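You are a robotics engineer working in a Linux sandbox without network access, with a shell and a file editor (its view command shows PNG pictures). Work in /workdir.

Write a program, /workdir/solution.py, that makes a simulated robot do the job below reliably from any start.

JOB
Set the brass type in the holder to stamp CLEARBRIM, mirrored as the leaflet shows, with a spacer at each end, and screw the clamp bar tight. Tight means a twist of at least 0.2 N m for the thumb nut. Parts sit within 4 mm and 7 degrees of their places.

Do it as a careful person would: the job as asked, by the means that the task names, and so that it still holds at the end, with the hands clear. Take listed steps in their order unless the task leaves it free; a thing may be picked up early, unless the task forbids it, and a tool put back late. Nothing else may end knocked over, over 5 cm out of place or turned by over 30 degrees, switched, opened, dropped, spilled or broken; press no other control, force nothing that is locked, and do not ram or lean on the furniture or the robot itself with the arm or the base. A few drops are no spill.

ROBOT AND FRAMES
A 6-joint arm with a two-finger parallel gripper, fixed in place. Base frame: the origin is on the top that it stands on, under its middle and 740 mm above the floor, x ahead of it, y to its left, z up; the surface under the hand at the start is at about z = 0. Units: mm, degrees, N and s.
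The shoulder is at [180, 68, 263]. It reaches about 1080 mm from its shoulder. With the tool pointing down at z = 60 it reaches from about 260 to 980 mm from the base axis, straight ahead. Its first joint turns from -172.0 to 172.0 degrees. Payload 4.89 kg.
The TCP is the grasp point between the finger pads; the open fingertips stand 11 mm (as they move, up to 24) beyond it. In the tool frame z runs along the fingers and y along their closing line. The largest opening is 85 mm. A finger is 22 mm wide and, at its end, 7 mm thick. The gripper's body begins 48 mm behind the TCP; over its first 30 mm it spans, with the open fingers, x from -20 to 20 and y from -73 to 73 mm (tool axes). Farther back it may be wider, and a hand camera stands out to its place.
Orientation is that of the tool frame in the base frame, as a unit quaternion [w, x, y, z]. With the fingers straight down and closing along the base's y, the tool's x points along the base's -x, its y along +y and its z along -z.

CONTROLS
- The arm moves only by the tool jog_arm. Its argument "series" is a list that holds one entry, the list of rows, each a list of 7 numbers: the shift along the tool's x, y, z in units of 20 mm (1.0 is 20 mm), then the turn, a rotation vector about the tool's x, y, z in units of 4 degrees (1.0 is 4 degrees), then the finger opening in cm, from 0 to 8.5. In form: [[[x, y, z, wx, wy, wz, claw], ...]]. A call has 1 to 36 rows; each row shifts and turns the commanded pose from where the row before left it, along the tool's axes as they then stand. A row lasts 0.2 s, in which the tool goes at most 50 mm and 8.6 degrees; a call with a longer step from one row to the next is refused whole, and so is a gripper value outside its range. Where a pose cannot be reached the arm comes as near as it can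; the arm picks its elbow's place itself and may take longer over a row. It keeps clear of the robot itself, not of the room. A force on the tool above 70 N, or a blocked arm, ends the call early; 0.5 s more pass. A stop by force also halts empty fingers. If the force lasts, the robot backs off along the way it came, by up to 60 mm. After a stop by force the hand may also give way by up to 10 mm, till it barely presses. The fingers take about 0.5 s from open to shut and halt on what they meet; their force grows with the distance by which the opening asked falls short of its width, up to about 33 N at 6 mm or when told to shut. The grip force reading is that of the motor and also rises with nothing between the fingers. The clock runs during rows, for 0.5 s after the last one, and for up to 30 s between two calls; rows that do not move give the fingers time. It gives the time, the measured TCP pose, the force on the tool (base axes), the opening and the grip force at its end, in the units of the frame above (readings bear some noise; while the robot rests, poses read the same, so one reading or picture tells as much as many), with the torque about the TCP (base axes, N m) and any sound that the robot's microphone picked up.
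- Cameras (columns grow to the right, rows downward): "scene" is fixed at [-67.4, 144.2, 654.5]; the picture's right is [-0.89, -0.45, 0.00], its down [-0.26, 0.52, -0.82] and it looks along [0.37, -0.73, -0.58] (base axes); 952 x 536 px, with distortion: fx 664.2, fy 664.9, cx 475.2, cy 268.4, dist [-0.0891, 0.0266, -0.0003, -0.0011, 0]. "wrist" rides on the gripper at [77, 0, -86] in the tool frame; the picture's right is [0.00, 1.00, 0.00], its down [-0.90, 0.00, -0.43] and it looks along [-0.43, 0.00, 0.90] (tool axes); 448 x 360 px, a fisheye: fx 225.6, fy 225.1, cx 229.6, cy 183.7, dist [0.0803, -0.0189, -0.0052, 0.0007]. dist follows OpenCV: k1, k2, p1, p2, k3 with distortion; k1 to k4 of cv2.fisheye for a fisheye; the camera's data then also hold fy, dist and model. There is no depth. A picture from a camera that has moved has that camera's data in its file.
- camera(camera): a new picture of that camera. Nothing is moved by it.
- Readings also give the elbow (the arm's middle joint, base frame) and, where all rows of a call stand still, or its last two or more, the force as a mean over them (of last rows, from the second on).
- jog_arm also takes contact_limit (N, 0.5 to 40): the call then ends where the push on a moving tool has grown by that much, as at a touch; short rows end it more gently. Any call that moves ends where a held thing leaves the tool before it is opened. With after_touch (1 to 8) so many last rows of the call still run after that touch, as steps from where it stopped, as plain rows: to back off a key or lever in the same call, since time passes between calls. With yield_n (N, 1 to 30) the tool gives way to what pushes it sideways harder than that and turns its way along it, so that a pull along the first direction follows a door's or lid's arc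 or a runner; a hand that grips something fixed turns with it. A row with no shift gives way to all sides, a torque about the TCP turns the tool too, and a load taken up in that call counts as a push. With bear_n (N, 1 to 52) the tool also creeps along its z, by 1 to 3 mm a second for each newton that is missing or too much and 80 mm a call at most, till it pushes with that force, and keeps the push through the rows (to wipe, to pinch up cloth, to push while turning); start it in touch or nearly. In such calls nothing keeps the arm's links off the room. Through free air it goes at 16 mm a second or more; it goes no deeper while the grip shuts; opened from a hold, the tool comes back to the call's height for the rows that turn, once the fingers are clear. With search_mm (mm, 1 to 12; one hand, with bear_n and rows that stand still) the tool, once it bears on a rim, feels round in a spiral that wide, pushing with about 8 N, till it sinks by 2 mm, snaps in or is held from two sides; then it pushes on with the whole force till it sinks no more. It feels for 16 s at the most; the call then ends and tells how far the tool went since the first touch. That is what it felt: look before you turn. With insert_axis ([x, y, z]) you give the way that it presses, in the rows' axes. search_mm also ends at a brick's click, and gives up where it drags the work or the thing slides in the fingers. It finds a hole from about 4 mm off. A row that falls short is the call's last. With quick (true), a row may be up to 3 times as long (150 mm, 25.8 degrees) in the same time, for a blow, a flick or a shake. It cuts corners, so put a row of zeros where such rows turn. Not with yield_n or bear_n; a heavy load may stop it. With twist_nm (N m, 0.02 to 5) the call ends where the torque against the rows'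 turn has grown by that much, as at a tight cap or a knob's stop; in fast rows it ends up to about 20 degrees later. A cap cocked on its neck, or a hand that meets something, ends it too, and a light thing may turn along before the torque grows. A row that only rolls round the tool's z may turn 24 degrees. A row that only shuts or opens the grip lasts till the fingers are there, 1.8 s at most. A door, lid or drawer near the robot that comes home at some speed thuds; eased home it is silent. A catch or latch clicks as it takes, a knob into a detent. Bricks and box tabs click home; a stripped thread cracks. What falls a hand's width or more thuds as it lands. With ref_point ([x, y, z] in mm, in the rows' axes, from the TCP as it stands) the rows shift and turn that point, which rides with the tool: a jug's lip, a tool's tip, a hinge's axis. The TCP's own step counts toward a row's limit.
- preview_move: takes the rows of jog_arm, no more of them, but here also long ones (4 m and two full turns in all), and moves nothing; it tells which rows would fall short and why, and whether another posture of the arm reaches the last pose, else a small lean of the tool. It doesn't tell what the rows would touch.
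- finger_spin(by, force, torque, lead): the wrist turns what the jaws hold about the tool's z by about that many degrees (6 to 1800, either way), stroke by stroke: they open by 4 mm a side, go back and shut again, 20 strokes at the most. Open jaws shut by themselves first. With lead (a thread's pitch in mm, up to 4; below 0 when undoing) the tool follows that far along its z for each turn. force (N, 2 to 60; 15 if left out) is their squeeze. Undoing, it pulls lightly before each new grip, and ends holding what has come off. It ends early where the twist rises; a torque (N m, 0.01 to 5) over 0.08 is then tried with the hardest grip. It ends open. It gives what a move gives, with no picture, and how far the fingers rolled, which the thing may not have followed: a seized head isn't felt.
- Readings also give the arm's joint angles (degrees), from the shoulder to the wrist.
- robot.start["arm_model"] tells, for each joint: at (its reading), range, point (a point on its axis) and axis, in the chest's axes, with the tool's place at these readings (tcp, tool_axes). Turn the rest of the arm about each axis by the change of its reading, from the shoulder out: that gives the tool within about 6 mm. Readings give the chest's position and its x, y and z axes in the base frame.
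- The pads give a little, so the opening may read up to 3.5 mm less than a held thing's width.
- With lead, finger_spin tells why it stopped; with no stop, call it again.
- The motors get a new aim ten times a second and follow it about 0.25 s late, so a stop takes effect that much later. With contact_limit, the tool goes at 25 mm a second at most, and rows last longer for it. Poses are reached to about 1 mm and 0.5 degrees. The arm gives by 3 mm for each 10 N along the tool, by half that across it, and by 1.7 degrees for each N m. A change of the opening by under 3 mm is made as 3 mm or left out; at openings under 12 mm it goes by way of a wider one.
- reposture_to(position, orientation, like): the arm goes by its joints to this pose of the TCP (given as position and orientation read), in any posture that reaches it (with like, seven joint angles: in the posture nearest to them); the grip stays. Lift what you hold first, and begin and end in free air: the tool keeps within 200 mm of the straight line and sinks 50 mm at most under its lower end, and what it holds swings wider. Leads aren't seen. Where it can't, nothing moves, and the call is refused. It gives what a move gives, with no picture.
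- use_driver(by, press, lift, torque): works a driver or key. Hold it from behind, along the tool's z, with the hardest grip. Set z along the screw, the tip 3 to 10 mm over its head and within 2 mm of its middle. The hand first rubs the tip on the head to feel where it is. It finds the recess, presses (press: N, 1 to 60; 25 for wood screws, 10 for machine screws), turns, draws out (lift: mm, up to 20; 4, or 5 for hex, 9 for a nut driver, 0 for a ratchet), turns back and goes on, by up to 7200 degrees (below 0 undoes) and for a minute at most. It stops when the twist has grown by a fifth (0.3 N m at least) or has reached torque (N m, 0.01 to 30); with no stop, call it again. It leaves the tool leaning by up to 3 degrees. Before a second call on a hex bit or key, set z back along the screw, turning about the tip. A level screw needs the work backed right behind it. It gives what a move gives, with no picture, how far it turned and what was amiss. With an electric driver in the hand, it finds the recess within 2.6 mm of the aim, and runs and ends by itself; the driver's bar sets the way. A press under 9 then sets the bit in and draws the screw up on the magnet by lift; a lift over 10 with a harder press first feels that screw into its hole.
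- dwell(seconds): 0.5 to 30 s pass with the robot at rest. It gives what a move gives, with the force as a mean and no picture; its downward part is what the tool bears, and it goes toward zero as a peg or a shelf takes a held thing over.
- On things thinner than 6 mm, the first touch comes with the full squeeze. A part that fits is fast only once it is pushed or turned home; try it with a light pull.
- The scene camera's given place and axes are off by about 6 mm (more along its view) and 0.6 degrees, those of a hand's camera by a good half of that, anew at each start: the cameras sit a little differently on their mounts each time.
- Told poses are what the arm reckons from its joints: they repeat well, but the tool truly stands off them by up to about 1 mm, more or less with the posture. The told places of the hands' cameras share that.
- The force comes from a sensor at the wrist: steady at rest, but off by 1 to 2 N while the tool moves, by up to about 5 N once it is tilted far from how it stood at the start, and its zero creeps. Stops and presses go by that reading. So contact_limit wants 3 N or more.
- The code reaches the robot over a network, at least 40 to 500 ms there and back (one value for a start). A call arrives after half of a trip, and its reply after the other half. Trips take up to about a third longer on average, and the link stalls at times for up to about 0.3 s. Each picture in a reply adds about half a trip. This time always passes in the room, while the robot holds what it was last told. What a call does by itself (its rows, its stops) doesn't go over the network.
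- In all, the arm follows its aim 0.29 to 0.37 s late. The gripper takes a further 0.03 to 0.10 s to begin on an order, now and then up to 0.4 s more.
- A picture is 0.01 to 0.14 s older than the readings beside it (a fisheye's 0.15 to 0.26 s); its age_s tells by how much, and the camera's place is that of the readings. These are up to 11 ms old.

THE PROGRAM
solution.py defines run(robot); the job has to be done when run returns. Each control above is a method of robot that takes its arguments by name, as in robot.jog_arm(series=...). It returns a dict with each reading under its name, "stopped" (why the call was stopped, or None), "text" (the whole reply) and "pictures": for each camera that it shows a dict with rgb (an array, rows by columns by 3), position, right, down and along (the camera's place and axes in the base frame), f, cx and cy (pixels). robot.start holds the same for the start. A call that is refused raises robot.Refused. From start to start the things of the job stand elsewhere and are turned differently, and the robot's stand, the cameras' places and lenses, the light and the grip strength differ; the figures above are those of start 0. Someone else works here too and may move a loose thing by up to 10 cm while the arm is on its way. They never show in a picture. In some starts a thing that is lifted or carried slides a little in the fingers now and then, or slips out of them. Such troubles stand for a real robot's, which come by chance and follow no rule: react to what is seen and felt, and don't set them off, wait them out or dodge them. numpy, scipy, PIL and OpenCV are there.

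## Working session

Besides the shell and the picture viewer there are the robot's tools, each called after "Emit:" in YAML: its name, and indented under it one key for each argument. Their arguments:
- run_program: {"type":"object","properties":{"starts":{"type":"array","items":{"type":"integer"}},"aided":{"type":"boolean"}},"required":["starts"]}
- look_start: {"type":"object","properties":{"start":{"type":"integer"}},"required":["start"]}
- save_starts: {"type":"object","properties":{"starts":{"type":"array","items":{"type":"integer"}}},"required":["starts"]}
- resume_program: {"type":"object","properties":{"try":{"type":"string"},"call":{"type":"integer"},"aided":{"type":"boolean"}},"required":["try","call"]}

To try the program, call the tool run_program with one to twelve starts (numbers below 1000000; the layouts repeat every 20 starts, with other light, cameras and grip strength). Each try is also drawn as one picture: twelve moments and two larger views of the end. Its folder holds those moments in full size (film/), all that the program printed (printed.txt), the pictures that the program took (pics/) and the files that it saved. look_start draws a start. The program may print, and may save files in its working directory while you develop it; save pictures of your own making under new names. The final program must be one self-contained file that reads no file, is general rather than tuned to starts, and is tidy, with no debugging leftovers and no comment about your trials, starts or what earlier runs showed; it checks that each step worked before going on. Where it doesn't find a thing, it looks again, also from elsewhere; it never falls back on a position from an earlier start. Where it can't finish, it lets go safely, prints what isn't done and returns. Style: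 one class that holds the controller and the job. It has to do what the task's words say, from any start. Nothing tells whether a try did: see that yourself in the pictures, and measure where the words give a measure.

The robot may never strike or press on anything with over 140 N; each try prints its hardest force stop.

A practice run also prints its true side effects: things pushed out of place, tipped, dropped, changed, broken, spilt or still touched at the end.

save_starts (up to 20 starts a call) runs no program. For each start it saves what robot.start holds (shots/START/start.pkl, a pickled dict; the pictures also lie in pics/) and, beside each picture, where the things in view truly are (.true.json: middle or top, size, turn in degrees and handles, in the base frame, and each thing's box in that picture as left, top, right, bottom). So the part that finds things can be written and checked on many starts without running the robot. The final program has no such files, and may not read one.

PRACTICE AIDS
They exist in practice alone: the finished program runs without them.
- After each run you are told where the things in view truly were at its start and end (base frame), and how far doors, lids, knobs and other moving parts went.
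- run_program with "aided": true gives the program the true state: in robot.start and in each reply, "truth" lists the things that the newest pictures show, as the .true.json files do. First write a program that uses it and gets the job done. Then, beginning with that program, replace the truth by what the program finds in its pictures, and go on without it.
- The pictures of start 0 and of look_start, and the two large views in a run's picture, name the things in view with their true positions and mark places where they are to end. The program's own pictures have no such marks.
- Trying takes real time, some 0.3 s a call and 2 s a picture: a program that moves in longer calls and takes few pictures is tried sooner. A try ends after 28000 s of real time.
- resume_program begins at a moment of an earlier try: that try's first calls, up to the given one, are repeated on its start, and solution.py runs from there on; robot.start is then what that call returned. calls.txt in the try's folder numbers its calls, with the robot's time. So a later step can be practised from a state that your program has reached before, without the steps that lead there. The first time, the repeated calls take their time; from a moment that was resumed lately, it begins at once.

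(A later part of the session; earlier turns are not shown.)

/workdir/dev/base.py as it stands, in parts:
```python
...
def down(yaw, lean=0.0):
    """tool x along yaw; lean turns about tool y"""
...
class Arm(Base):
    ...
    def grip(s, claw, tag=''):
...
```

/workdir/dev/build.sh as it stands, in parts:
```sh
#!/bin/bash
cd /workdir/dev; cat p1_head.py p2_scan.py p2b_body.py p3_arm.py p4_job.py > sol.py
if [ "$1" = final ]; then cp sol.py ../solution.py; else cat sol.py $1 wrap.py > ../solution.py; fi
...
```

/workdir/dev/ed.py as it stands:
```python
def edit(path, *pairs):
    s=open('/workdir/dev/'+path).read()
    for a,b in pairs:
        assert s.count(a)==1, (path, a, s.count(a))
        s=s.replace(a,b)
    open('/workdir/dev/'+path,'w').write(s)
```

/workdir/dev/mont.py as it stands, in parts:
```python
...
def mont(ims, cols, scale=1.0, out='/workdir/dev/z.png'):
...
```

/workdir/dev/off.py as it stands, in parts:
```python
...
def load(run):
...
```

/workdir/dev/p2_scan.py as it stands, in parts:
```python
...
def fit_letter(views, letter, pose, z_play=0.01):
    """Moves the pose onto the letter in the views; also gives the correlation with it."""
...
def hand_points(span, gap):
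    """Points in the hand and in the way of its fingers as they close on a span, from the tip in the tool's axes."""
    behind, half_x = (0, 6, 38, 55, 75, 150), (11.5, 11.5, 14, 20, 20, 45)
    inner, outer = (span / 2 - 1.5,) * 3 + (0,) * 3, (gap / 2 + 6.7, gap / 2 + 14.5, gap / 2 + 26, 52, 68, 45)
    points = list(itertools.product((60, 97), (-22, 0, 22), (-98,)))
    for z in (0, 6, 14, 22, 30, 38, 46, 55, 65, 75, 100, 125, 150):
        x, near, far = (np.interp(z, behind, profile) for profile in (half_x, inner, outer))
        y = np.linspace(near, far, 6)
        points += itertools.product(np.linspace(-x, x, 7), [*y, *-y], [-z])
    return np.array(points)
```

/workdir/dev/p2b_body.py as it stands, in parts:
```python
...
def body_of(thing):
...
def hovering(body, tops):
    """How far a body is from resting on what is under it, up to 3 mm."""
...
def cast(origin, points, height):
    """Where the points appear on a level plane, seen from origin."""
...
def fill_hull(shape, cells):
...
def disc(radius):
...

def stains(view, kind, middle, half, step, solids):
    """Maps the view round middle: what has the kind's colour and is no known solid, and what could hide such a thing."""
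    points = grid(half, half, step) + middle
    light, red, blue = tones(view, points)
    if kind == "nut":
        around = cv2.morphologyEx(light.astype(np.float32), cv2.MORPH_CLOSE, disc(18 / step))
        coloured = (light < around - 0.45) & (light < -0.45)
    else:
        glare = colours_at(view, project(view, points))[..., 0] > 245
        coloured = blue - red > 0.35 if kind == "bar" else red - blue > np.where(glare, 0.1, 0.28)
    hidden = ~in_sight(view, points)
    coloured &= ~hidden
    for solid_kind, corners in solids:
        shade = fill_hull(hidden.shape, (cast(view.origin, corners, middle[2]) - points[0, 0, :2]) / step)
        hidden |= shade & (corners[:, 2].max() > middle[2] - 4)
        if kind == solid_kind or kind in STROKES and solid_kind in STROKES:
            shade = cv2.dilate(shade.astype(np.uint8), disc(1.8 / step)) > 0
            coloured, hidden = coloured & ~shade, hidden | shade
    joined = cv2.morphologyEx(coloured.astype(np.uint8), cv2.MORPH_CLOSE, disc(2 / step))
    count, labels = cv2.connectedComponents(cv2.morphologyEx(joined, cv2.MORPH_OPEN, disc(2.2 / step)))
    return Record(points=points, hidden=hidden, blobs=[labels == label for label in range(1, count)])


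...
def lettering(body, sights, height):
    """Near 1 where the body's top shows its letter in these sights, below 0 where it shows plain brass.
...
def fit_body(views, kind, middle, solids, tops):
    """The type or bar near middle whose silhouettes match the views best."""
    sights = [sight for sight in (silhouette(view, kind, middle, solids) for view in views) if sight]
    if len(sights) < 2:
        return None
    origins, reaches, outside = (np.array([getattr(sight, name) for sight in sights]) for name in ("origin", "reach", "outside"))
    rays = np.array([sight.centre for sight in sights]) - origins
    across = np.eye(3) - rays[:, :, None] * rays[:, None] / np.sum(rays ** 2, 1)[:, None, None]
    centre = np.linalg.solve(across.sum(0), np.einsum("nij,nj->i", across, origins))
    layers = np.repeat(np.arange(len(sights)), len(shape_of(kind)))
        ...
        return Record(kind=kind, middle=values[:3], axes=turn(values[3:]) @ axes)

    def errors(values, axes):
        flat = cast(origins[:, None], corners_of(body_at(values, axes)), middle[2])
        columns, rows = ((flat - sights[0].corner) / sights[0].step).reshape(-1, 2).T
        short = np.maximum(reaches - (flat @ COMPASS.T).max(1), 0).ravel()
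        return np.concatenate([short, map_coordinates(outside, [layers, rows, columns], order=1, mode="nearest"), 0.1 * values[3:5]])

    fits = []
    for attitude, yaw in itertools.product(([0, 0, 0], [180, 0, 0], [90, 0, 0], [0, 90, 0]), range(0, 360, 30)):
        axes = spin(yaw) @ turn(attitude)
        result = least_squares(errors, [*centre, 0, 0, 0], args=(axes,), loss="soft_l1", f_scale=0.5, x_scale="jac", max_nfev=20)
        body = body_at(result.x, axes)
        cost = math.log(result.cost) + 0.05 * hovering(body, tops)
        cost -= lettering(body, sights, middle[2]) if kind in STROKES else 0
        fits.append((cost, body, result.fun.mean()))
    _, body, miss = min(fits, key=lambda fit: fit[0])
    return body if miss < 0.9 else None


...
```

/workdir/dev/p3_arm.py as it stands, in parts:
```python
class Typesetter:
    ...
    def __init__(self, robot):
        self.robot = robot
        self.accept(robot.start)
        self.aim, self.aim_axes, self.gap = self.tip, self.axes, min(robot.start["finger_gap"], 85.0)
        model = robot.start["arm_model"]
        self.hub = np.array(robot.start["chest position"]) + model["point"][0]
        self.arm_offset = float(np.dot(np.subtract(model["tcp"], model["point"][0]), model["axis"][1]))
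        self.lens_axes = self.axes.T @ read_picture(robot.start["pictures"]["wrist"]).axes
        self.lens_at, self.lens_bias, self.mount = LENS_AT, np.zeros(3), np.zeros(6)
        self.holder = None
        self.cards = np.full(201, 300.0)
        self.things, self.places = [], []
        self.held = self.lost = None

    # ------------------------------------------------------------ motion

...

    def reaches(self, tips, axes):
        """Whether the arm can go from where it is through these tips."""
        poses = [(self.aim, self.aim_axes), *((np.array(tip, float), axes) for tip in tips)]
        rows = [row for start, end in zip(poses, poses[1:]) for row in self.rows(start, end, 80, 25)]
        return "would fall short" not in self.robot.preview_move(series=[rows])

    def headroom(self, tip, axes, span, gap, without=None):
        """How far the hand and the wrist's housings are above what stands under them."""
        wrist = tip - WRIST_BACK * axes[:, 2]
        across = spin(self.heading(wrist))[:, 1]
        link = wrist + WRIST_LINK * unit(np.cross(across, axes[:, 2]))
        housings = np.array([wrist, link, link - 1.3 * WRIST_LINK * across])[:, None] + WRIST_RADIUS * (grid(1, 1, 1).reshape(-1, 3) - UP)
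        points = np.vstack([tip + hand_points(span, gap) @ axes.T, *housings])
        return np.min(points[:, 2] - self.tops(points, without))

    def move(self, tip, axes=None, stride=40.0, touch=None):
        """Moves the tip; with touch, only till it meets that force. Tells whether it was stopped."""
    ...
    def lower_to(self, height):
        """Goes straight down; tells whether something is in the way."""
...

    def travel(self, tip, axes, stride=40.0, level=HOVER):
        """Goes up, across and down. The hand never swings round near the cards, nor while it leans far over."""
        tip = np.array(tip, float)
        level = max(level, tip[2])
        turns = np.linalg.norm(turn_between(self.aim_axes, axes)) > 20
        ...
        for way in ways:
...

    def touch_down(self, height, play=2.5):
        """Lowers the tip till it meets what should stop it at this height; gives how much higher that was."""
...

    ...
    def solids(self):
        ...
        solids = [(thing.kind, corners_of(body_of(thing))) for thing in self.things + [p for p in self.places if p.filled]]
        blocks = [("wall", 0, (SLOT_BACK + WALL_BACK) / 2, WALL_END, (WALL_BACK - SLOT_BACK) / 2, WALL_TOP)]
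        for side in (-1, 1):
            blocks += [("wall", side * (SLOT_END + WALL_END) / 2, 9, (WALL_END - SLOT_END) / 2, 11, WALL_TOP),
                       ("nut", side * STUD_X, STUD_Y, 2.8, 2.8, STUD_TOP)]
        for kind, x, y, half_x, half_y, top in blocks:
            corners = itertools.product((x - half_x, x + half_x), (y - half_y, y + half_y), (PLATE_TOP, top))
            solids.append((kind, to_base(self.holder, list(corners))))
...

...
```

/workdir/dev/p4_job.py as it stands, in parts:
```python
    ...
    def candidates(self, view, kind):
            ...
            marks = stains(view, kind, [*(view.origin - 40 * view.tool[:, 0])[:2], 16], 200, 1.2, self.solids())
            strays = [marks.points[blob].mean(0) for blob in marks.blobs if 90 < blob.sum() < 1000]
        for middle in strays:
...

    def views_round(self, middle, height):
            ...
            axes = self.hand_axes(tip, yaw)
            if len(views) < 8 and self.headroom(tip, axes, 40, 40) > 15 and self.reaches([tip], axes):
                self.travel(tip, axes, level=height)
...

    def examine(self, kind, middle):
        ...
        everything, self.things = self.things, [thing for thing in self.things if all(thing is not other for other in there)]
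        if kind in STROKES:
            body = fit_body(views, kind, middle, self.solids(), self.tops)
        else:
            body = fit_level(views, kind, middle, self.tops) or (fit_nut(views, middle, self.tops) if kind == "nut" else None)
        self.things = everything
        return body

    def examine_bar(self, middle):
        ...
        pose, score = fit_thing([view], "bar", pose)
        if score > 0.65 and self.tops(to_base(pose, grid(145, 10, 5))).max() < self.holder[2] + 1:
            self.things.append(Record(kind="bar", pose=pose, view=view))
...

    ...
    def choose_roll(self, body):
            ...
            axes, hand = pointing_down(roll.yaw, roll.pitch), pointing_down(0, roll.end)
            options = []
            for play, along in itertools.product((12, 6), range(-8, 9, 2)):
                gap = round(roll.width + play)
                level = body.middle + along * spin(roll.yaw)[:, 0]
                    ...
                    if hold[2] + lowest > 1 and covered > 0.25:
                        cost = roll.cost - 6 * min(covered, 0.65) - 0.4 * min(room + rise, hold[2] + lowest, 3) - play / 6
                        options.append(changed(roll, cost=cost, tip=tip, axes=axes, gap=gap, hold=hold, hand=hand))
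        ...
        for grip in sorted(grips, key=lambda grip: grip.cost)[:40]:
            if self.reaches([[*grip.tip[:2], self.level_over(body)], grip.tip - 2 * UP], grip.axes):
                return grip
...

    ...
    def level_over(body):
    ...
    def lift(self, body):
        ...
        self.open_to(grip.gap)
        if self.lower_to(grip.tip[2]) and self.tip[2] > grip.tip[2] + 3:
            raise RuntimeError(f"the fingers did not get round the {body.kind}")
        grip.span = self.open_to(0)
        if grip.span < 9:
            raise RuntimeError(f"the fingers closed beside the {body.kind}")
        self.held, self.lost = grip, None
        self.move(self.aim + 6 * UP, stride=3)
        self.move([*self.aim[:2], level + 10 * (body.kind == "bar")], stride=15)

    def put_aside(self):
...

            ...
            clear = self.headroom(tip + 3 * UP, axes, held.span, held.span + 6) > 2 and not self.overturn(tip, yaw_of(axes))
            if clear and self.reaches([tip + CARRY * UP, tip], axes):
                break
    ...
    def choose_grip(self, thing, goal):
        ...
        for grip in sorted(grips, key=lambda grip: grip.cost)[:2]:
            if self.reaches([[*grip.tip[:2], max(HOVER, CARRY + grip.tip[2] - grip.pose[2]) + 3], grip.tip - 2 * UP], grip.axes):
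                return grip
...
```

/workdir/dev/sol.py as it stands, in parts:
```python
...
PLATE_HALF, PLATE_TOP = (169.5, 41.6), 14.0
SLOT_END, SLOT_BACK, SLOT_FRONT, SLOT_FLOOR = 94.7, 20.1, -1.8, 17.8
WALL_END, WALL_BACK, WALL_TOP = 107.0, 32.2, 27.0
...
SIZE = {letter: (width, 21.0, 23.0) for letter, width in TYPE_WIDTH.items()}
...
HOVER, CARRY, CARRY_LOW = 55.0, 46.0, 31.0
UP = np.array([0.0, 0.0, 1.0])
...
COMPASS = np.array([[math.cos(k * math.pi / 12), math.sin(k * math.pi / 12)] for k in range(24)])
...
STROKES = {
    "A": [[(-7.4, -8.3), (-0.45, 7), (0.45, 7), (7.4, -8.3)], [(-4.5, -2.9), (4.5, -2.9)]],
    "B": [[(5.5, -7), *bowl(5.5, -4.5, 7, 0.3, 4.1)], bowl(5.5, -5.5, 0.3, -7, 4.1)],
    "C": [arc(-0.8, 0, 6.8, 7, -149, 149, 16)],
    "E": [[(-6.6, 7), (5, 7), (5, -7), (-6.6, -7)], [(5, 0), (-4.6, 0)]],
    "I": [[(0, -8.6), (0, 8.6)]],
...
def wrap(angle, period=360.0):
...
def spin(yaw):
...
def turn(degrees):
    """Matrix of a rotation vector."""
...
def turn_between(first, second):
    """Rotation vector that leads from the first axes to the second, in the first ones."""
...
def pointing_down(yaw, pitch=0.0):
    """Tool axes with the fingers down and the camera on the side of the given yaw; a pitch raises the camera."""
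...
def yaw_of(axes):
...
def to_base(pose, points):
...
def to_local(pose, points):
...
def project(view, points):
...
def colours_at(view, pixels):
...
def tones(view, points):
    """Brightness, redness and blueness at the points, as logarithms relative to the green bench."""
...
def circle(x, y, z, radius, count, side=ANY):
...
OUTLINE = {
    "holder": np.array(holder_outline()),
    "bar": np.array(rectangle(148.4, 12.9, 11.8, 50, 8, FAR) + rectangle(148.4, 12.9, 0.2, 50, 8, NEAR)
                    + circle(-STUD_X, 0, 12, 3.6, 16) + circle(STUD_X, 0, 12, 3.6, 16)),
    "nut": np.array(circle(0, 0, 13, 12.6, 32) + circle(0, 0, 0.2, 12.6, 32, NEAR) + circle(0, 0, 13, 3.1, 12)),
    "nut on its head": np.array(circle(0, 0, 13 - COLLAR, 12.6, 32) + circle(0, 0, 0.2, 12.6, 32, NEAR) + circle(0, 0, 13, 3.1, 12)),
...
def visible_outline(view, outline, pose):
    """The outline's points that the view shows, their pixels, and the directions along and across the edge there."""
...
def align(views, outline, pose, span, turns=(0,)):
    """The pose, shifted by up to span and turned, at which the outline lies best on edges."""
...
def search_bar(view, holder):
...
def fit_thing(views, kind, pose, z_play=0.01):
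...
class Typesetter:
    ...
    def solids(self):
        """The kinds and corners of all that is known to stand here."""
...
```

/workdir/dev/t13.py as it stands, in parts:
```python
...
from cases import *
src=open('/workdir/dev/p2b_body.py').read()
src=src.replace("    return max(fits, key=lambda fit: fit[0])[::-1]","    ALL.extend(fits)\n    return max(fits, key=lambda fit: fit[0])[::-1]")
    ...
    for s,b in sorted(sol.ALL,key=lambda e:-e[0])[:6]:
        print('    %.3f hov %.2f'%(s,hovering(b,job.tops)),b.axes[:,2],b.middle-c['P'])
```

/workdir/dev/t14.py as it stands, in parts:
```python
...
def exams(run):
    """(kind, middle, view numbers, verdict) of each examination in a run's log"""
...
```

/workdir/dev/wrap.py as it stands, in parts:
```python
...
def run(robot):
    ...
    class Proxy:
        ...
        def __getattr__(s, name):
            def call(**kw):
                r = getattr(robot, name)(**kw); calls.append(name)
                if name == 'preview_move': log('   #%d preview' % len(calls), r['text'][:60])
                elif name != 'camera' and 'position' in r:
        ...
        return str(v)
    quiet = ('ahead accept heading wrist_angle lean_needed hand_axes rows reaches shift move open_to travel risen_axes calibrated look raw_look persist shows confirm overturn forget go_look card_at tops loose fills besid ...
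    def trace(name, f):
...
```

View /workdir/dev/z.png

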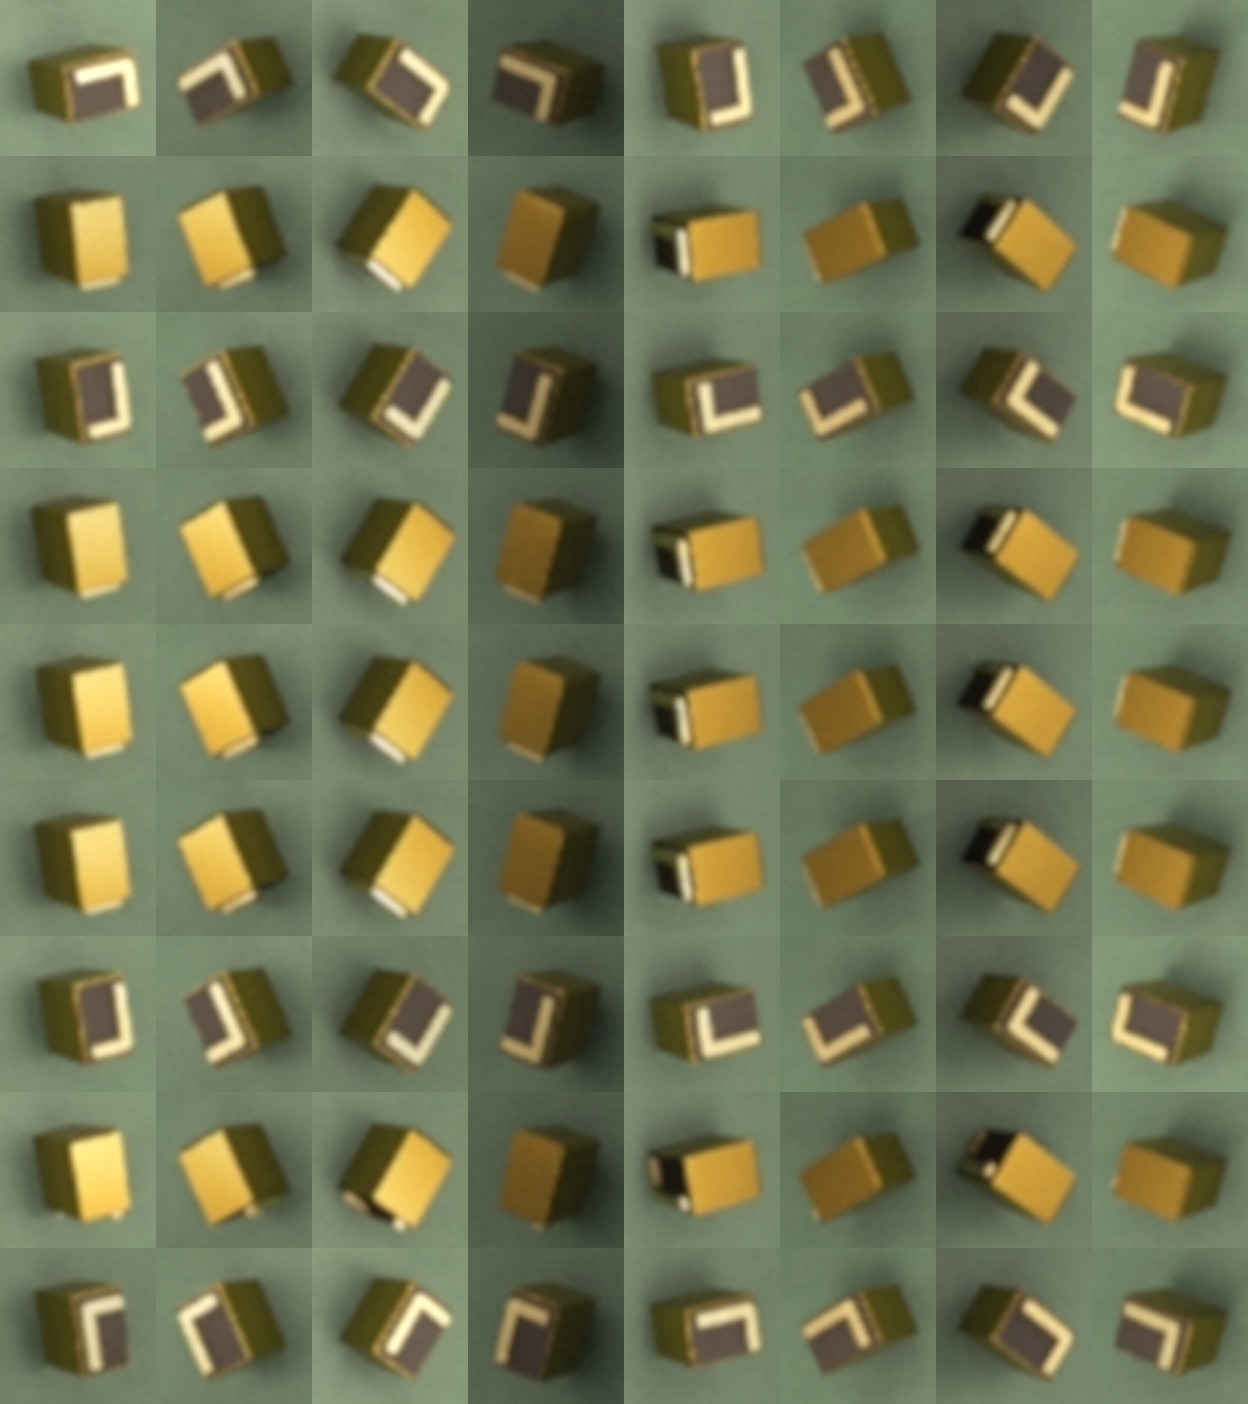

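```bash
cd /workdir/dev && cat > t15.py <<'E'
import sys,time; sys.path.insert(0,'/workdir/dev')
from t14 import *
src=open('/workdir/dev/p2b_body.py').read()
src=src.replace("fits.append((cost, body, result.fun.mean()))","fits.append((cost, body, result.fun.mean())); ALL.append((cost,result.cost/len(sights),hovering(body,tops),lettering(body,sights,middle[2]) if kind in STROKES else 0,result.fun.mean(),body))")
sol.ALL=[]; exec(src,vars(sol))
run=sys.argv[1]; job,views,r=load(run); E=exams(run); job.things=[]; job.places=[]; ims=[]
for i in eval(sys.argv[2]):
    e=E[i]; V=[views[k] for k in e['views']]; sol.ALL.clear()
    sol.fit_body(V,e['kind'],e['middle'],job.solids(),job.tops); print(i,e['verdict']); seen=[]
    for cost,a,h,l,m,b in sorted(sol.ALL,key=lambda e:e[0]):
        if any(b.axes[:,2]@s>0.9 for s in seen): continue
        seen.append(b.axes[:,2]); print('    %.2f sil %.2f hov %.2f let %.2f miss %.2f'%(cost,a,h,l,m),b.axes[:,2],b.middle)
        if len(seen)==3: break
    row=[]
    for v in V[:4]:
        m=sol.stains(v,e['kind'],e['middle'],30,0.5,job.solids())
        im=np.clip(colours_at(v,project(v,m.points)),0,255).astype(np.uint8)
        light,red,blue=tones(v,m.points)
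        b=np.clip(np.dstack([(red-blue)*200+30,red*200+30,blue*200+100]),0,255).astype(np.uint8)
        for bl in m.blobs: cv2.drawContours(im,cv2.findContours(bl.astype(np.uint8),cv2.RETR_LIST,cv2.CHAIN_APPROX_NONE)[0],-1,(255,0,0),1)
        row+=[im,b]
    ims+=row
mont(ims,8,1.3)
E
python3 t15.py 024_start9 "(0,1,2,7)"
```

```text
0 <L [460.08 -48.81   7.96] up [ 0.04 -0.06 -1.  ]>
    4.80 sil 13.13 hov 3.00 let 0.00 miss 0.65 [-0.01 -0.01 -1.  ] [460.07 -49.11   8.83]
    4.81 sil 24.95 hov 0.09 let 0.50 miss 1.20 [0.87 0.49 0.  ] [460.2  -49.58   8.12]
    4.90 sil 18.57 hov 3.00 let 0.25 miss 0.89 [-0.07 -0.11  0.99] [460.81 -49.11   8.15]
1 <L [464.68 -59.7   12.04] up [-0.04  1.   -0.01]>
    2.96 sil 4.17 hov 0.76 let 0.58 miss 0.26 [ 0.29 -0.96  0.01] [464.71 -59.74  12.01]
    3.32 sil 3.28 hov 1.10 let 0.00 miss 0.21 [-0.02 -0.   -1.  ] [464.49 -59.21  11.04]
    3.70 sil 4.08 hov 0.80 let -0.17 miss 0.25 [-0.23  0.97  0.02] [464.56 -58.8   12.25]
2 <L [460.94 -50.38   9.02] up [ 0.01  0.03 -1.  ]>
    4.63 sil 10.99 hov 3.00 let 0.00 miss 0.55 [ 0.01  0.09 -1.  ] [461.36 -50.29   8.9 ]
    4.71 sil 12.00 hov 1.60 let -0.06 miss 0.62 [ 0.25 -0.97  0.  ] [461.16 -50.64   9.56]
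    4.85 sil 14.50 hov 3.00 let 0.05 miss 0.72 [-0.    0.09  1.  ] [461.24 -51.71   7.82]
7 <L [463.21 -54.07  11.57] up [ 0.02  1.   -0.01]>
    2.56 sil 2.81 hov 0.40 let 0.57 miss 0.20 [ 0.34 -0.94 -0.01] [463.2  -54.02  11.8 ]
    3.01 sil 2.36 hov 1.38 let 0.00 miss 0.16 [ 0.    0.02 -1.  ] [462.86 -53.46  10.82]
    3.69 sil 3.24 hov 0.77 let -0.40 miss 0.22 [-0.37  0.93 -0.01] [462.73 -52.97  11.98]
```

View /workdir/dev/z.png

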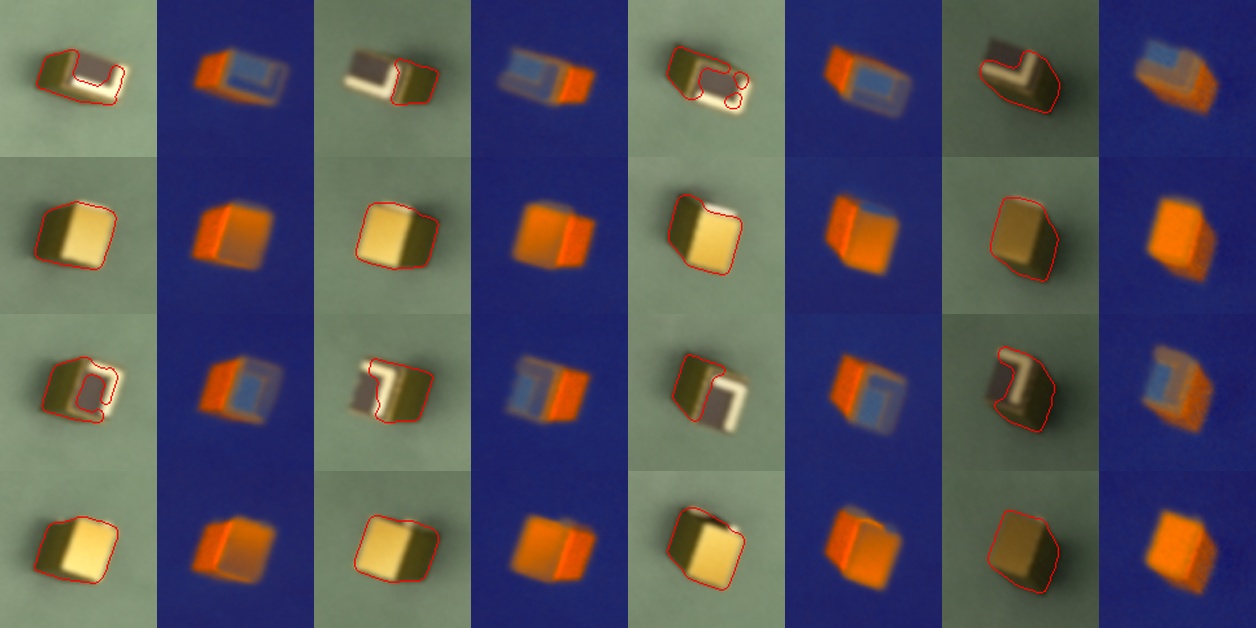

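```bash
cd /workdir/dev && n=$(grep -n "B slipped" ../runs/024_start9/log.txt | cut -d: -f1); sed -n "$((n-12)),$((n+150))p" ../runs/024_start9/log.txt | grep -v "preview\|jog_arm" | cut -c1-170 | head -70; python3 - <<'E'
from t14 import *
job,views,r=load('024_start9')
v=views[16]; print(search_bar(v,job.holder), search_bar(views[15],job.holder))
for p in (search_bar(v,job.holder)[1],search_bar(views[15],job.holder)[1]):
    pose=align([v],OUTLINE['bar'],p,12,range(-3,4)); print(pose,fit_thing([v],'bar',pose))
E=exams('024_start9'); print([(i,e['kind'],e['verdict'][:40]) for i,e in enumerate(E)][20:30])
E
```

```text
< grasp None [-3.62  0.   10.96]
< take None 
> carry [[ 570.04 -115.2    18.4   180.06] 31.00] 
< carry 29.36 
> check_hold [] 
!! Mishap: the B slipped in the fingers
> let_go [] 
   #1453 dwell{'seconds': 0.6} t=2217 [563.2, -68.2, 79.1] F [-0.8, 0.2, 0.7] Tz 0.01 gap 0.0  
> lose [B [570.78 -68.13  56.33]] 
< lose None 
< let_go None 
> advance [] 
> retrieve [] 
> hunt [B [570.78 -68.13  56.33]] 
   #1460 view 297
> candidates [V B] 
< candidates [[631.65 -44.09  16.  ] [663.58 -30.28  16.  ]] 
> examine [B [631.65 -44.09  16.  ]] 
> views_round [[631.65 -44.09  16.  ] 66] 
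   #1463 view 298
   #1466 view 299
   #1469 view 300
   #1472 view 301
   #1475 view 302
   #1478 view 303
   #1481 view 304
   #1484 view 305
< views_round [V V V V V V V V] 
< examine None 
> examine [B [663.58 -30.28  16.  ]] 
> views_round [[663.58 -30.28  16.  ] 66] 
   #1487 view 306
   #1490 view 307
   #1493 view 308
   #1496 view 309
   #1499 view 310
   #1502 view 311
   #1505 view 312
   #1508 view 313
< views_round [V V V V V V V V] 
< examine None 
   #1512 view 314
> candidates [V B] 
< candidates [[644.48 -36.22  16.  ]] 
> examine [B [644.48 -36.22  16.  ]] 
> views_round [[644.48 -36.22  16.  ] 66] 
   #1515 view 315
   #1518 view 316
   #1521 view 317
   #1524 view 318
   #1527 view 319
   #1530 view 320
   #1533 view 321
   #1536 view 322
< views_round [V V V V V V V V] 
< examine None 
   #1540 view 323
> candidates [V B] 
< candidates [[644.47 -32.6   16.  ]] 
   #1544 view 324
> candidates [V B] 
< candidates [] 
   #1548 view 325
> candidates [V B] 
< candidates [[636.96 -45.86  16.  ]] 
   #1551 view 326
> candidates [V B] 
< candidates [[649.97 -34.88  16.  ]] 
   #1554 view 327
> candidates [V B] 
(0.9072974920272827, array([436.32,  32.79,   0.6 , 174.  ])) (0.8985498547554016, array([431.54,  34.1 ,   0.6 , 171.  ]))
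[434.72  32.79   0.6  173.  ] (array([435.03,  33.8 ,   0.6 , 172.54]), np.float64(0.6216216216216216))
[434.74  33.3    0.6  173.  ] (array([435.03,  33.8 ,   0.6 , 172.54]), np.float64(0.6216216216216216))
[(20, 'L', '<L [457.57 -48.8    9.45] up [-0.04 -0.0'), (21, 'E', '<E [460.39 -50.42  11.03] up [-0.02  0.0'), (22, 'E', '<E [ 503.93 -162.71   25.12] up [-0.01  '), (23, 'E', '<E [ 504.2  -163.02   24.76] up [0.   0.'), (24, 'E', '<E [460.37 -52.67  10.96] up [ 0.02 -0. '), (25, 'B', 'None'), (26, 'B', 'None'), (27, 'B', 'None'), (28, 'B', 'None'), (29, 'B', 'None')]
```

```bash
cd /workdir/dev && python3 t15.py 024_start9 "(25,26)"; python3 - <<'E'
from t14 import *
job,views,r=load('024_start9')
a=cv2.imread('z.png')[...,::-1]
v=views[16]; pose=np.array([435.03,33.8,0.6,172.54]); im=cv2.resize(v.rgb.astype(np.uint8),None,fx=2,fy=2)
for p in visible_outline(v,OUTLINE['bar'],pose)[1]: cv2.circle(im,tuple((p*2+0.5).astype(int).tolist()),1,(255,0,0),-1)
im=np.hstack([im,views[297].rgb.astype(np.uint8).repeat(2,0)[:,::1][:720,:360]*0])
mont([a,im[250:]],1)
E
```

```text
25 None
    5.83 sil 72.76 hov 1.56 let 0.62 miss 3.17 [-0.93 -0.35  0.08] [635.39 -38.86  14.73]
    5.97 sil 72.53 hov 3.00 let 0.54 miss 3.19 [ 0.99  0.12 -0.04] [636.25 -38.84  15.53]
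    6.01 sil 76.44 hov 3.00 let 0.56 miss 3.38 [-0.64 -0.77  0.05] [635.98 -38.51  15.61]
26 None
    5.92 sil 81.66 hov 0.06 let 0.57 miss 3.57 [ 0.96 -0.27 -0.01] [659.64 -30.31   9.67]
    5.98 sil 83.75 hov 0.51 let 0.55 miss 3.68 [ 0.58 -0.82 -0.04] [657.32 -31.92  10.17]
    6.02 sil 85.25 hov 1.28 let 0.57 miss 3.73 [-0.94 -0.35  0.01] [658.12 -31.3   10.56]
```

View /workdir/dev/z.png

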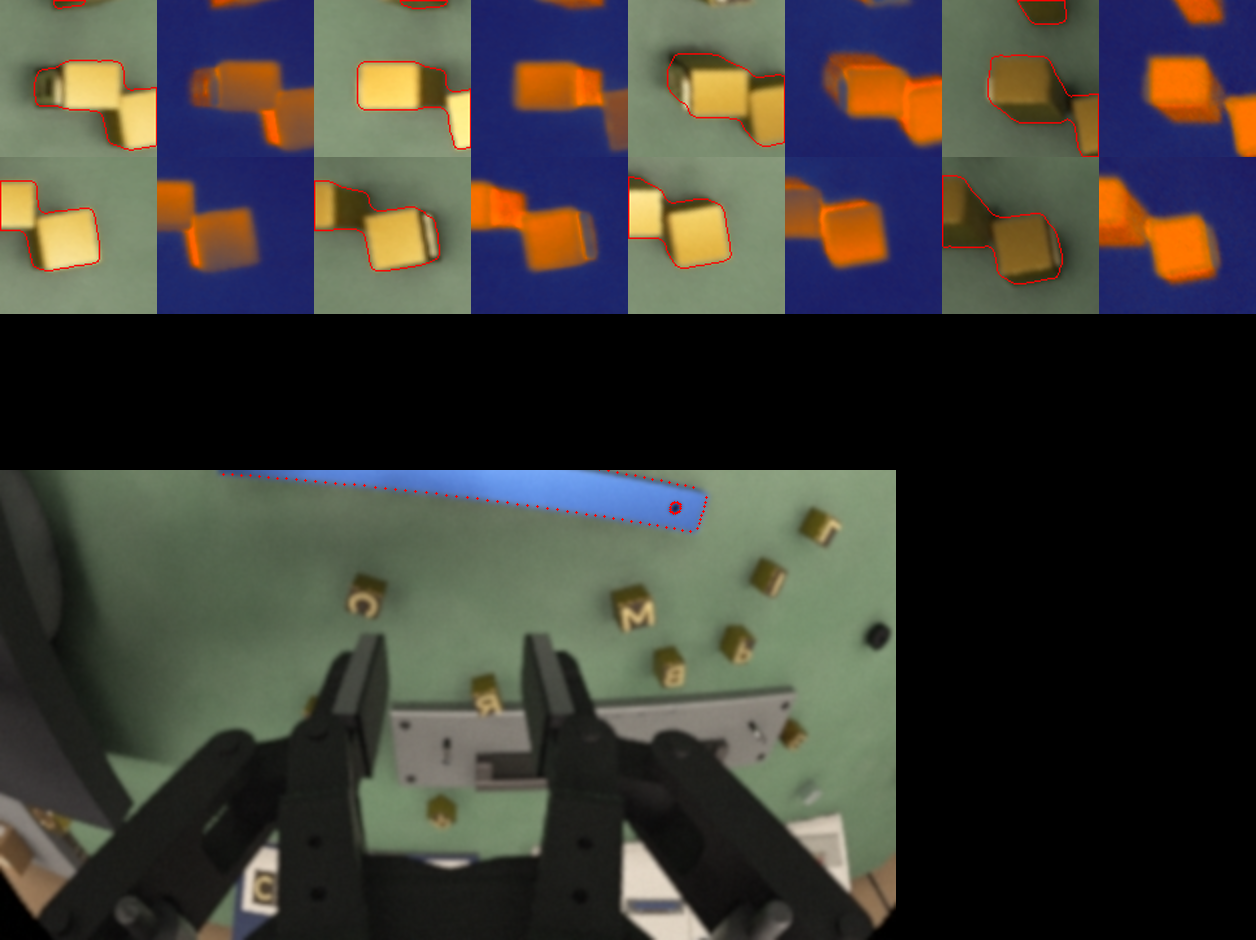

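```bash
cd /workdir/dev && rm -f ../runs/024_start*/state_* && python3 - <<'E'
from ed import edit
edit('p2_scan.py',
('''    behind, half_x = (0, 6, 38, 55, 75, 150), (11.5, 11.5, 14, 20, 20, 45)
    inner, outer = (span / 2 - 1.5,) * 3 + (0,) * 3, (gap / 2 + 6.7, gap / 2 + 14.5, gap / 2 + 26, 52, 68, 45)
    points = list(itertools.product((60, 97), (-22, 0, 22), (-98,)))
    for z in (0, 6, 14, 22, 30, 38, 46, 55, 65, 75, 100, 125, 150):
''','''    behind, half_x = (0, 6, 38, 55, 75, 90, 100, 200), (11.5, 11.5, 14, 20, 20, 20, 42, 55)
    inner, outer = (span / 2 - 1.5,) * 3 + (0,) * 5, (gap / 2 + 6.7, gap / 2 + 14.5, gap / 2 + 26, 52, 68, 68, 45, 50)
    points = list(itertools.product((60, 80, 97), (-22, -11, 0, 11, 22), (-98,)))
    for z in (0, 6, 14, 22, 30, 38, 46, 55, 65, 75, *range(90, 201, 10)):
'''))
edit('p2b_body.py',
('''    for solid_kind, corners in solids:
        shade = fill_hull(hidden.shape, (cast(view.origin, corners, middle[2]) - points[0, 0, :2]) / step)
        hidden |= shade & (corners[:, 2].max() > middle[2] - 4)
        if kind == solid_kind or kind in STROKES and solid_kind in STROKES:
            shade = cv2.dilate(shade.astype(np.uint8), disc(1.8 / step)) > 0
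            coloured, hidden = coloured & ~shade, hidden | shade
''','''    pale = (red > 0.17) & ~hidden & (kind in STROKES)
    for solid_kind, corners in solids:
        shade = fill_hull(hidden.shape, (cast(view.origin, corners, middle[2]) - points[0, 0, :2]) / step)
        hidden |= shade & (corners[:, 2].max() > middle[2] - 4) & (solid_kind != "plate")
        shade = grown(shade, 1.8 / step)
        pale &= ~shade
        if kind == solid_kind or kind in STROKES and solid_kind in STROKES:
            coloured, hidden = coloured & ~shade, hidden | shade
    coloured |= pale & grown(coloured, 12 / step)
'''),
('''def stains(view''','''def grown(mask, radius):
    return cv2.dilate(mask.astype(np.uint8), disc(radius)) > 0


def stains(view'''),
('''    fits = []
    for attitude, yaw in itertools.product(([0, 0, 0], [180, 0, 0], [90, 0, 0], [0, 90, 0]), range(0, 360, 30)):
        axes = spin(yaw) @ turn(attitude)
        result = least_squares(errors, [*centre, 0, 0, 0], args=(axes,), loss="soft_l1", f_scale=0.5, x_scale="jac", max_nfev=20)
''','''    lengths = (reaches + np.roll(reaches, len(COMPASS) // 2, 1)).mean(0)
    excess = np.append(COMPASS[lengths.argmax()], 0) * (lengths.max() - max(SIZE[kind]) - 12)
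    starts = [centre - excess / 2, centre + excess / 2] if lengths.max() > max(SIZE[kind]) + 20 else [centre]
    fits = []
    for start, attitude, yaw in itertools.product(starts, ([0, 0, 0], [180, 0, 0], [90, 0, 0], [0, 90, 0]), range(0, 360, 30)):
        axes = spin(yaw) @ turn(attitude)
        result = least_squares(errors, [*start, 0, 0, 0], args=(axes,), loss="cauchy", x_scale="jac", max_nfev=20)
'''),
('''        fits.append((cost, body, result.fun.mean()))
    _, body, miss = min(fits, key=lambda fit: fit[0])
    return body if miss < 0.9 else None
''','''        fits.append((cost, body, result.fun))
    _, body, misses = min(fits, key=lambda fit: fit[0])
    return body if np.mean(misses[:reaches.size] < 1.5) > 0.35 and misses[reaches.size:].mean() < 0.9 else None
'''),
('''    """The type or bar near middle whose silhouettes match the views best."""''','''    """The type or bar near middle whose silhouettes match the views best; of two that touch, one."""'''))
edit('p3_arm.py',
('''        blocks = [("wall", 0, (SLOT_BACK + WALL_BACK) / 2, WALL_END, (WALL_BACK - SLOT_BACK) / 2, WALL_TOP)]
''','''        blocks = [("plate", 0, 0, *PLATE_HALF, 0),
                  ("wall", 0, (SLOT_BACK + WALL_BACK) / 2, WALL_END, (WALL_BACK - SLOT_BACK) / 2, WALL_TOP)]
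'''),
('''        for kind, x, y, half_x, half_y, top in blocks:
            corners = itertools.product((x - half_x, x + half_x), (y - half_y, y + half_y), (PLATE_TOP, top))''',
'''        for kind, x, y, half_x, half_y, z in blocks:
            corners = itertools.product((x - half_x, x + half_x), (y - half_y, y + half_y), (PLATE_TOP, z))'''))
s=open('p3_arm.py').read()
a=s.index('    def reaches('); b=s.index('    def headroom(')
s=s[:a]+s[b:]
a=s.index('    def travel('); b=s.index('    def touch_down(')
s=s[:a]+'''    def route(self, tip, axes, level):
        """Stops that lead up, across and down. The hand swings round neither near the cards nor while it leans far over."""
        level = max(level, tip[2])
        leaving, arriving = [([*self.aim[:2], level], self.aim_axes)], [([*tip[:2], level], axes)]
        far = np.linalg.norm(turn_between(self.aim_axes, axes)) > 20 or math.dist(self.aim[:2], tip[:2]) > 100
        for way in (leaving, arriving) if far and self.holder is not None else ():
            end, facing = way[0]
            x, y, _ = to_local(self.holder, end)
            inward = [*to_base(self.holder, [np.clip(x, -210, 210), min(y, 30), 0])[:2], level]
            leaning = facing[2, 0] > 0.6
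            if y > 60 or leaning and math.dist(end, inward) > 1:
                way.append((inward, facing))
            if leaning:
                way.append((inward, pointing_down(yaw_of(facing), 30)))
        stops = leaving[int(self.aim[2] > level - 4):] + arriving[::-1] + [(tip, axes)] * int(level - tip[2] > 0.5)
        return [(np.array(stop, float), facing) for stop, facing in stops]

    def reaches(self, tip, axes, level=HOVER):
        poses = [(self.aim, self.aim_axes), *self.route(tip, axes, level)]
        rows = [row for start, end in zip(poses, poses[1:]) for row in self.rows(start, end, 80, 25)]
        return "would fall short" not in self.robot.preview_move(series=[rows[:36]])

    def travel(self, tip, axes, stride=40.0, level=HOVER):
        for stop, facing in self.route(tip, axes, level):
            if self.move(stop, facing, stride):
                raise RuntimeError("the arm met something on its way")

'''+s[b:]
s=s.replace("self.reaches([tip], axes)","self.reaches(tip, axes)")
s=s.replace("        self.held = self.lost = None\n","        self.held = self.lost = None\n        self.blocked = []\n")
open('p3_arm.py','w').write(s)
edit('p4_job.py',
("self.reaches([tip], axes):","self.reaches(tip, axes, height):"),
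("self.reaches([[*grip.tip[:2], self.level_over(body)], grip.tip - 2 * UP], grip.axes)","self.reaches(grip.tip - 2 * UP, grip.axes, self.level_over(body))"),
("self.reaches([tip + CARRY * UP, tip], axes)","self.reaches(tip, axes, tip[2] + CARRY)"),
("self.reaches([[*grip.tip[:2], max(HOVER, CARRY + grip.tip[2] - grip.pose[2]) + 3], grip.tip - 2 * UP], grip.axes)","self.reaches(grip.tip - 2 * UP, grip.axes, max(HOVER, CARRY + grip.tip[2] - grip.pose[2]) + 3)"),
("if score > 0.65 and","if score > 0.5 and"),
("90 < blob.sum() < 1000","90 < blob.sum() < 1500"),
('''        if kind in STROKES:
            body = fit_body(views, kind, middle, self.solids(), self.tops)
''','''        if kind in STROKES:
            fits = [fit_letter(views, kind, thing.pose, 1.0) for thing in there if thing.kind == kind]
            upright = [body_of(Record(kind=kind, pose=pose)) for pose, score in fits if score > 0.85]
            body = upright[0] if upright else fit_body(views, kind, middle, self.solids(), self.tops)
'''),
('''                        cost = roll.cost - 6''','''                        cost = roll.cost + 8 * failed.count(gap) + 8 * len(failed) - 6'''),
('''            options = []
            for play, along''','''            options = []
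            failed = [old.gap for old in self.blocked if math.dist(old.tip, body.middle) < 20 and abs(wrap(old.yaw - roll.yaw, 180)) < 30]
            for play, along'''),
('''        if self.lower_to(grip.tip[2]) and self.tip[2] > grip.tip[2] + 3:
            raise RuntimeError(f"the fingers did not get round the {body.kind}")
''','''        self.blocked.append(grip)
        self.lower_to(grip.tip[2])
        if math.dist(self.tip, grip.tip) > 3.5:
            raise RuntimeError(f"the fingers did not get round the {body.kind}")
'''),
("        self.held, self.lost = grip, None\n","        self.held, self.lost, self.blocked = grip, None, []\n"))
edit('wrap.py',
("                r = getattr(robot, name)(**kw); calls.append(name)\n","                if len(calls) > globals().get('MAXCALLS', 1500): raise TimeoutError('call budget')\n                r = getattr(robot, name)(**kw); calls.append(name)\n"),
("headroom filled_at","route headroom filled_at"))
s=open('t15.py').read()
s=s.replace('result.fun.mean()))","fits.append((cost, body, result.fun.mean()));','result.fun))","fits.append((cost, body, result.fun));').replace("result.fun.mean(),body","(np.mean(result.fun[:reaches.size]<1.5),result.fun[reaches.size:].mean()),body").replace("miss %.2f'%(cost,a,h,l,m)","share %.2f out %.2f'%(cost,a,h,l,*m)")
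open('t15.py','w').write(s)
s=open('t12.py').read()
s=s.replace('result.fun.mean()))","fits.append((cost, body, result.fun.mean()));','result.fun))","fits.append((cost, body, result.fun));').replace("if len(seen)==3","if len(seen)==2").replace("b.axes[:,2])","b.axes[:,2],b.middle-c['P'])").replace("seen.append(b.axes[:,2],b.middle-c['P'])","seen.append(b.axes[:,2])")
open('t12.py','w').write(s)
E
./build.sh; python3 t15.py 024_start9 "(0,1,2,7,22,23,25,26)";  python3 t12.py "range(20)" 022_start9 022_start0
```

```text
0 <L [460.08 -48.81   7.96] up [ 0.04 -0.06 -1.  ]>
    3.10 sil 3.76 hov 0.31 let 0.32 share 1.00 out 0.42 [ 0.02 -0.01  1.  ] [459.77 -48.98  11.96]
    3.51 sil 3.75 hov 2.20 let 0.00 share 1.00 out 0.43 [-0.    0.02 -1.  ] [459.77 -48.92   9.98]
    3.76 sil 5.59 hov 0.14 let 0.05 share 1.00 out 0.62 [-0.93 -0.37  0.06] [459.7  -48.98  11.73]
1 <L [464.68 -59.7   12.04] up [-0.04  1.   -0.01]>
    2.84 sil 3.70 hov 0.51 let 0.58 share 1.00 out 0.41 [ 0.3  -0.96 -0.01] [464.84 -59.9   11.74]
    3.26 sil 3.06 hov 1.19 let 0.00 share 1.00 out 0.32 [ 0.01 -0.01 -1.  ] [464.7  -59.39  11.03]
    3.75 sil 5.92 hov 0.11 let 0.11 share 0.97 out 0.53 [-0.45  0.89  0.06] [464.65 -58.87  12.54]
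2 <L [460.94 -50.38   9.02] up [ 0.01  0.03 -1.  ]>
    3.13 sil 3.82 hov 0.24 let 0.30 share 1.00 out 0.42 [ 0.03 -0.    1.  ] [460.91 -50.26  12.54]
    3.46 sil 3.62 hov 1.88 let 0.00 share 1.00 out 0.41 [-0.03  0.03 -1.  ] [460.99 -50.15  10.53]
    3.84 sil 5.50 hov 0.17 let -0.05 share 1.00 out 0.61 [-0.22  0.97  0.08] [460.97 -50.15  12.12]
7 <L [463.21 -54.07  11.57] up [ 0.02  1.   -0.01]>
    2.59 sil 2.93 hov 0.22 let 0.58 share 1.00 out 0.34 [ 0.33 -0.94  0.01] [463.28 -54.03  11.79]
    3.07 sil 2.48 hov 1.72 let 0.00 share 1.00 out 0.26 [ 0.03 -0.05 -1.  ] [463.   -53.74  10.78]
    3.49 sil 3.50 hov 0.74 let -0.12 share 1.00 out 0.38 [-0.34  0.94  0.02] [462.92 -53.13  12.45]
22 <E [ 503.93 -162.71   25.12] up [-0.01  0.    1.  ]>
    4.66 sil 33.00 hov 1.25 let 0.98 share 0.60 out 0.58 [-0.05  0.02  1.  ] [ 503.86 -162.14   26.14]
    5.05 sil 33.12 hov 1.39 let 0.60 share 0.61 out 0.59 [ 0.04 -1.    0.01] [ 503.57 -162.65   25.22]
    5.17 sil 37.20 hov 0.20 let 0.54 share 0.57 out 0.98 [-0.79 -0.61 -0.02] [ 502.19 -161.3    26.08]
23 <E [ 504.2  -163.02   24.76] up [0.   0.03 1.  ]>
    4.67 sil 30.66 hov 3.00 let 0.98 share 0.65 out 1.04 [0.11 0.09 0.99] [ 503.49 -162.41   24.63]
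    5.06 sil 31.69 hov 3.00 let 0.62 share 0.66 out 1.05 [-0.05 -1.    0.08] [ 503.78 -162.51   23.95]
    5.22 sil 34.77 hov 2.79 let 0.54 share 0.61 out 1.28 [ 0.54 -0.84 -0.08] [ 503.03 -162.44   24.67]
25 None
    4.76 sil 24.94 hov 1.01 let 0.58 share 0.64 out 0.16 [-1.   -0.06 -0.05] [633.3  -40.36  12.57]
    4.89 sil 28.71 hov 1.02 let 0.59 share 0.57 out 0.38 [-0.82 -0.57  0.03] [633.39 -39.05  12.77]
    4.96 sil 31.42 hov 0.74 let 0.60 share 0.55 out 0.63 [ 0.61 -0.79  0.08] [634.51 -40.18  13.03]
26 None
    4.93 sil 27.60 hov 3.00 let 0.61 share 0.66 out 0.41 [-0.99  0.15  0.07] [661.32 -29.53   6.67]
    4.95 sil 27.96 hov 3.00 let 0.61 share 0.64 out 0.45 [-0.11 -0.99  0.09] [661.44 -29.8    6.59]
    4.98 sil 27.09 hov 3.00 let 0.54 share 0.66 out 0.36 [ 0.99 -0.13  0.06] [662.1  -29.48   7.16]
0 A true tilt 0 1.4s
    2.07 sil 2.63 hov 0.07 let 0.98 [-0.03  0.04  1.  ] [0.55 0.21 0.48]
    3.19 sil 2.79 hov 1.66 let 0.00 [ 0.    0.02 -1.  ] [ 0.47  0.3  -1.41]
1 I true tilt 90 0.8s
    2.21 sil 1.80 hov 0.49 let 0.48 [-1.    0.05  0.03] [ 0.77 -0.3   1.51]
    2.80 sil 2.05 hov 0.12 let 0.00 [1.   0.06 0.03] [ 2.09 -0.4   0.96]
3 M true tilt 90 1.4s
    2.57 sil 2.92 hov 0.06 let 0.58 [1.   0.05 0.01] [0.26 0.09 1.34]
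    3.22 sil 3.05 hov 0.23 let -0.02 [-1.   -0.04 -0.01] [-0.95  0.06  1.82]
4 R true tilt 90 1.3s
    2.79 sil 3.59 hov 0.41 let 0.58 [ 0.32 -0.95 -0.03] [ 0.22 -0.19  1.59]
    3.11 sil 2.56 hov 1.73 let 0.00 [ 0.01  0.01 -1.  ] [-0.04  0.33  0.11]
5 B true tilt 15 1.5s
    2.73 sil 5.40 hov 0.60 let 0.94 [-0.06  0.13  0.99] [ 0.15 -0.73  1.62]
    3.50 sil 4.65 hov 0.36 let 0.00 [-0.01 -0.12 -0.99] [ 0.37 -1.23  0.56]
6 R true tilt 90 1.2s
    2.49 sil 2.52 hov 1.16 let 0.57 [ 0.83 -0.56 -0.  ] [0.12 0.17 1.38]
    3.04 sil 2.51 hov 0.89 let 0.00 [ 0.01 -0.01 -1.  ] [-0.39  0.6   0.33]
10 A true tilt 180 1.4s
    4.26 sil 10.04 hov 0.19 let 0.00 [ 0.06 -0.01 -1.  ] [ 0.52 -0.75  0.44]
    4.33 sil 17.12 hov 3.00 let 0.60 [0.01 1.   0.  ] [ 0.22 -1.66  3.4 ]
11 I true tilt 90 1.3s
    3.14 sil 5.97 hov 0.57 let 0.75 [0.   1.   0.07] [-1.66 -0.31  0.62]
    3.16 sil 5.96 hov 3.00 let 0.86 [0.91 0.02 0.42] [-1.75 -0.42  1.83]
13 M true tilt 0 0.9s
    1.27 sil 2.30 hov 0.23 let 0.96 [ 0.05 -0.    1.  ] [-0.38 -0.69 -0.04]
    2.26 sil 2.35 hov 1.40 let 0.05 [0.02 1.   0.04] [-0.4   0.16 -1.16]
14 R true tilt 90 1.2s
    3.37 sil 7.31 hov 0.63 let 0.60 [-0.15 -0.99  0.02] [ 0.81 -0.69  1.11]
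    3.80 sil 9.53 hov 1.05 let 0.45 [-0.    1.   -0.05] [1.37 0.52 2.07]
15 B true tilt 18 1.7s
    2.75 sil 5.92 hov 0.01 let 0.97 [-0.29 -0.04  0.96] [ 0.3  -0.64  1.18]
    3.40 sil 7.22 hov 1.48 let 0.59 [-1.    0.02 -0.06] [ 0.32 -0.41  1.47]
16 R true tilt 90 1.1s
    2.07 sil 2.25 hov 0.41 let 0.56 [-0.23 -0.97  0.03] [-0.3  -0.42  0.49]
    2.63 sil 2.14 hov 1.56 let 0.00 [ 0.02  0.   -1.  ] [-0.01  0.29 -0.74]
```

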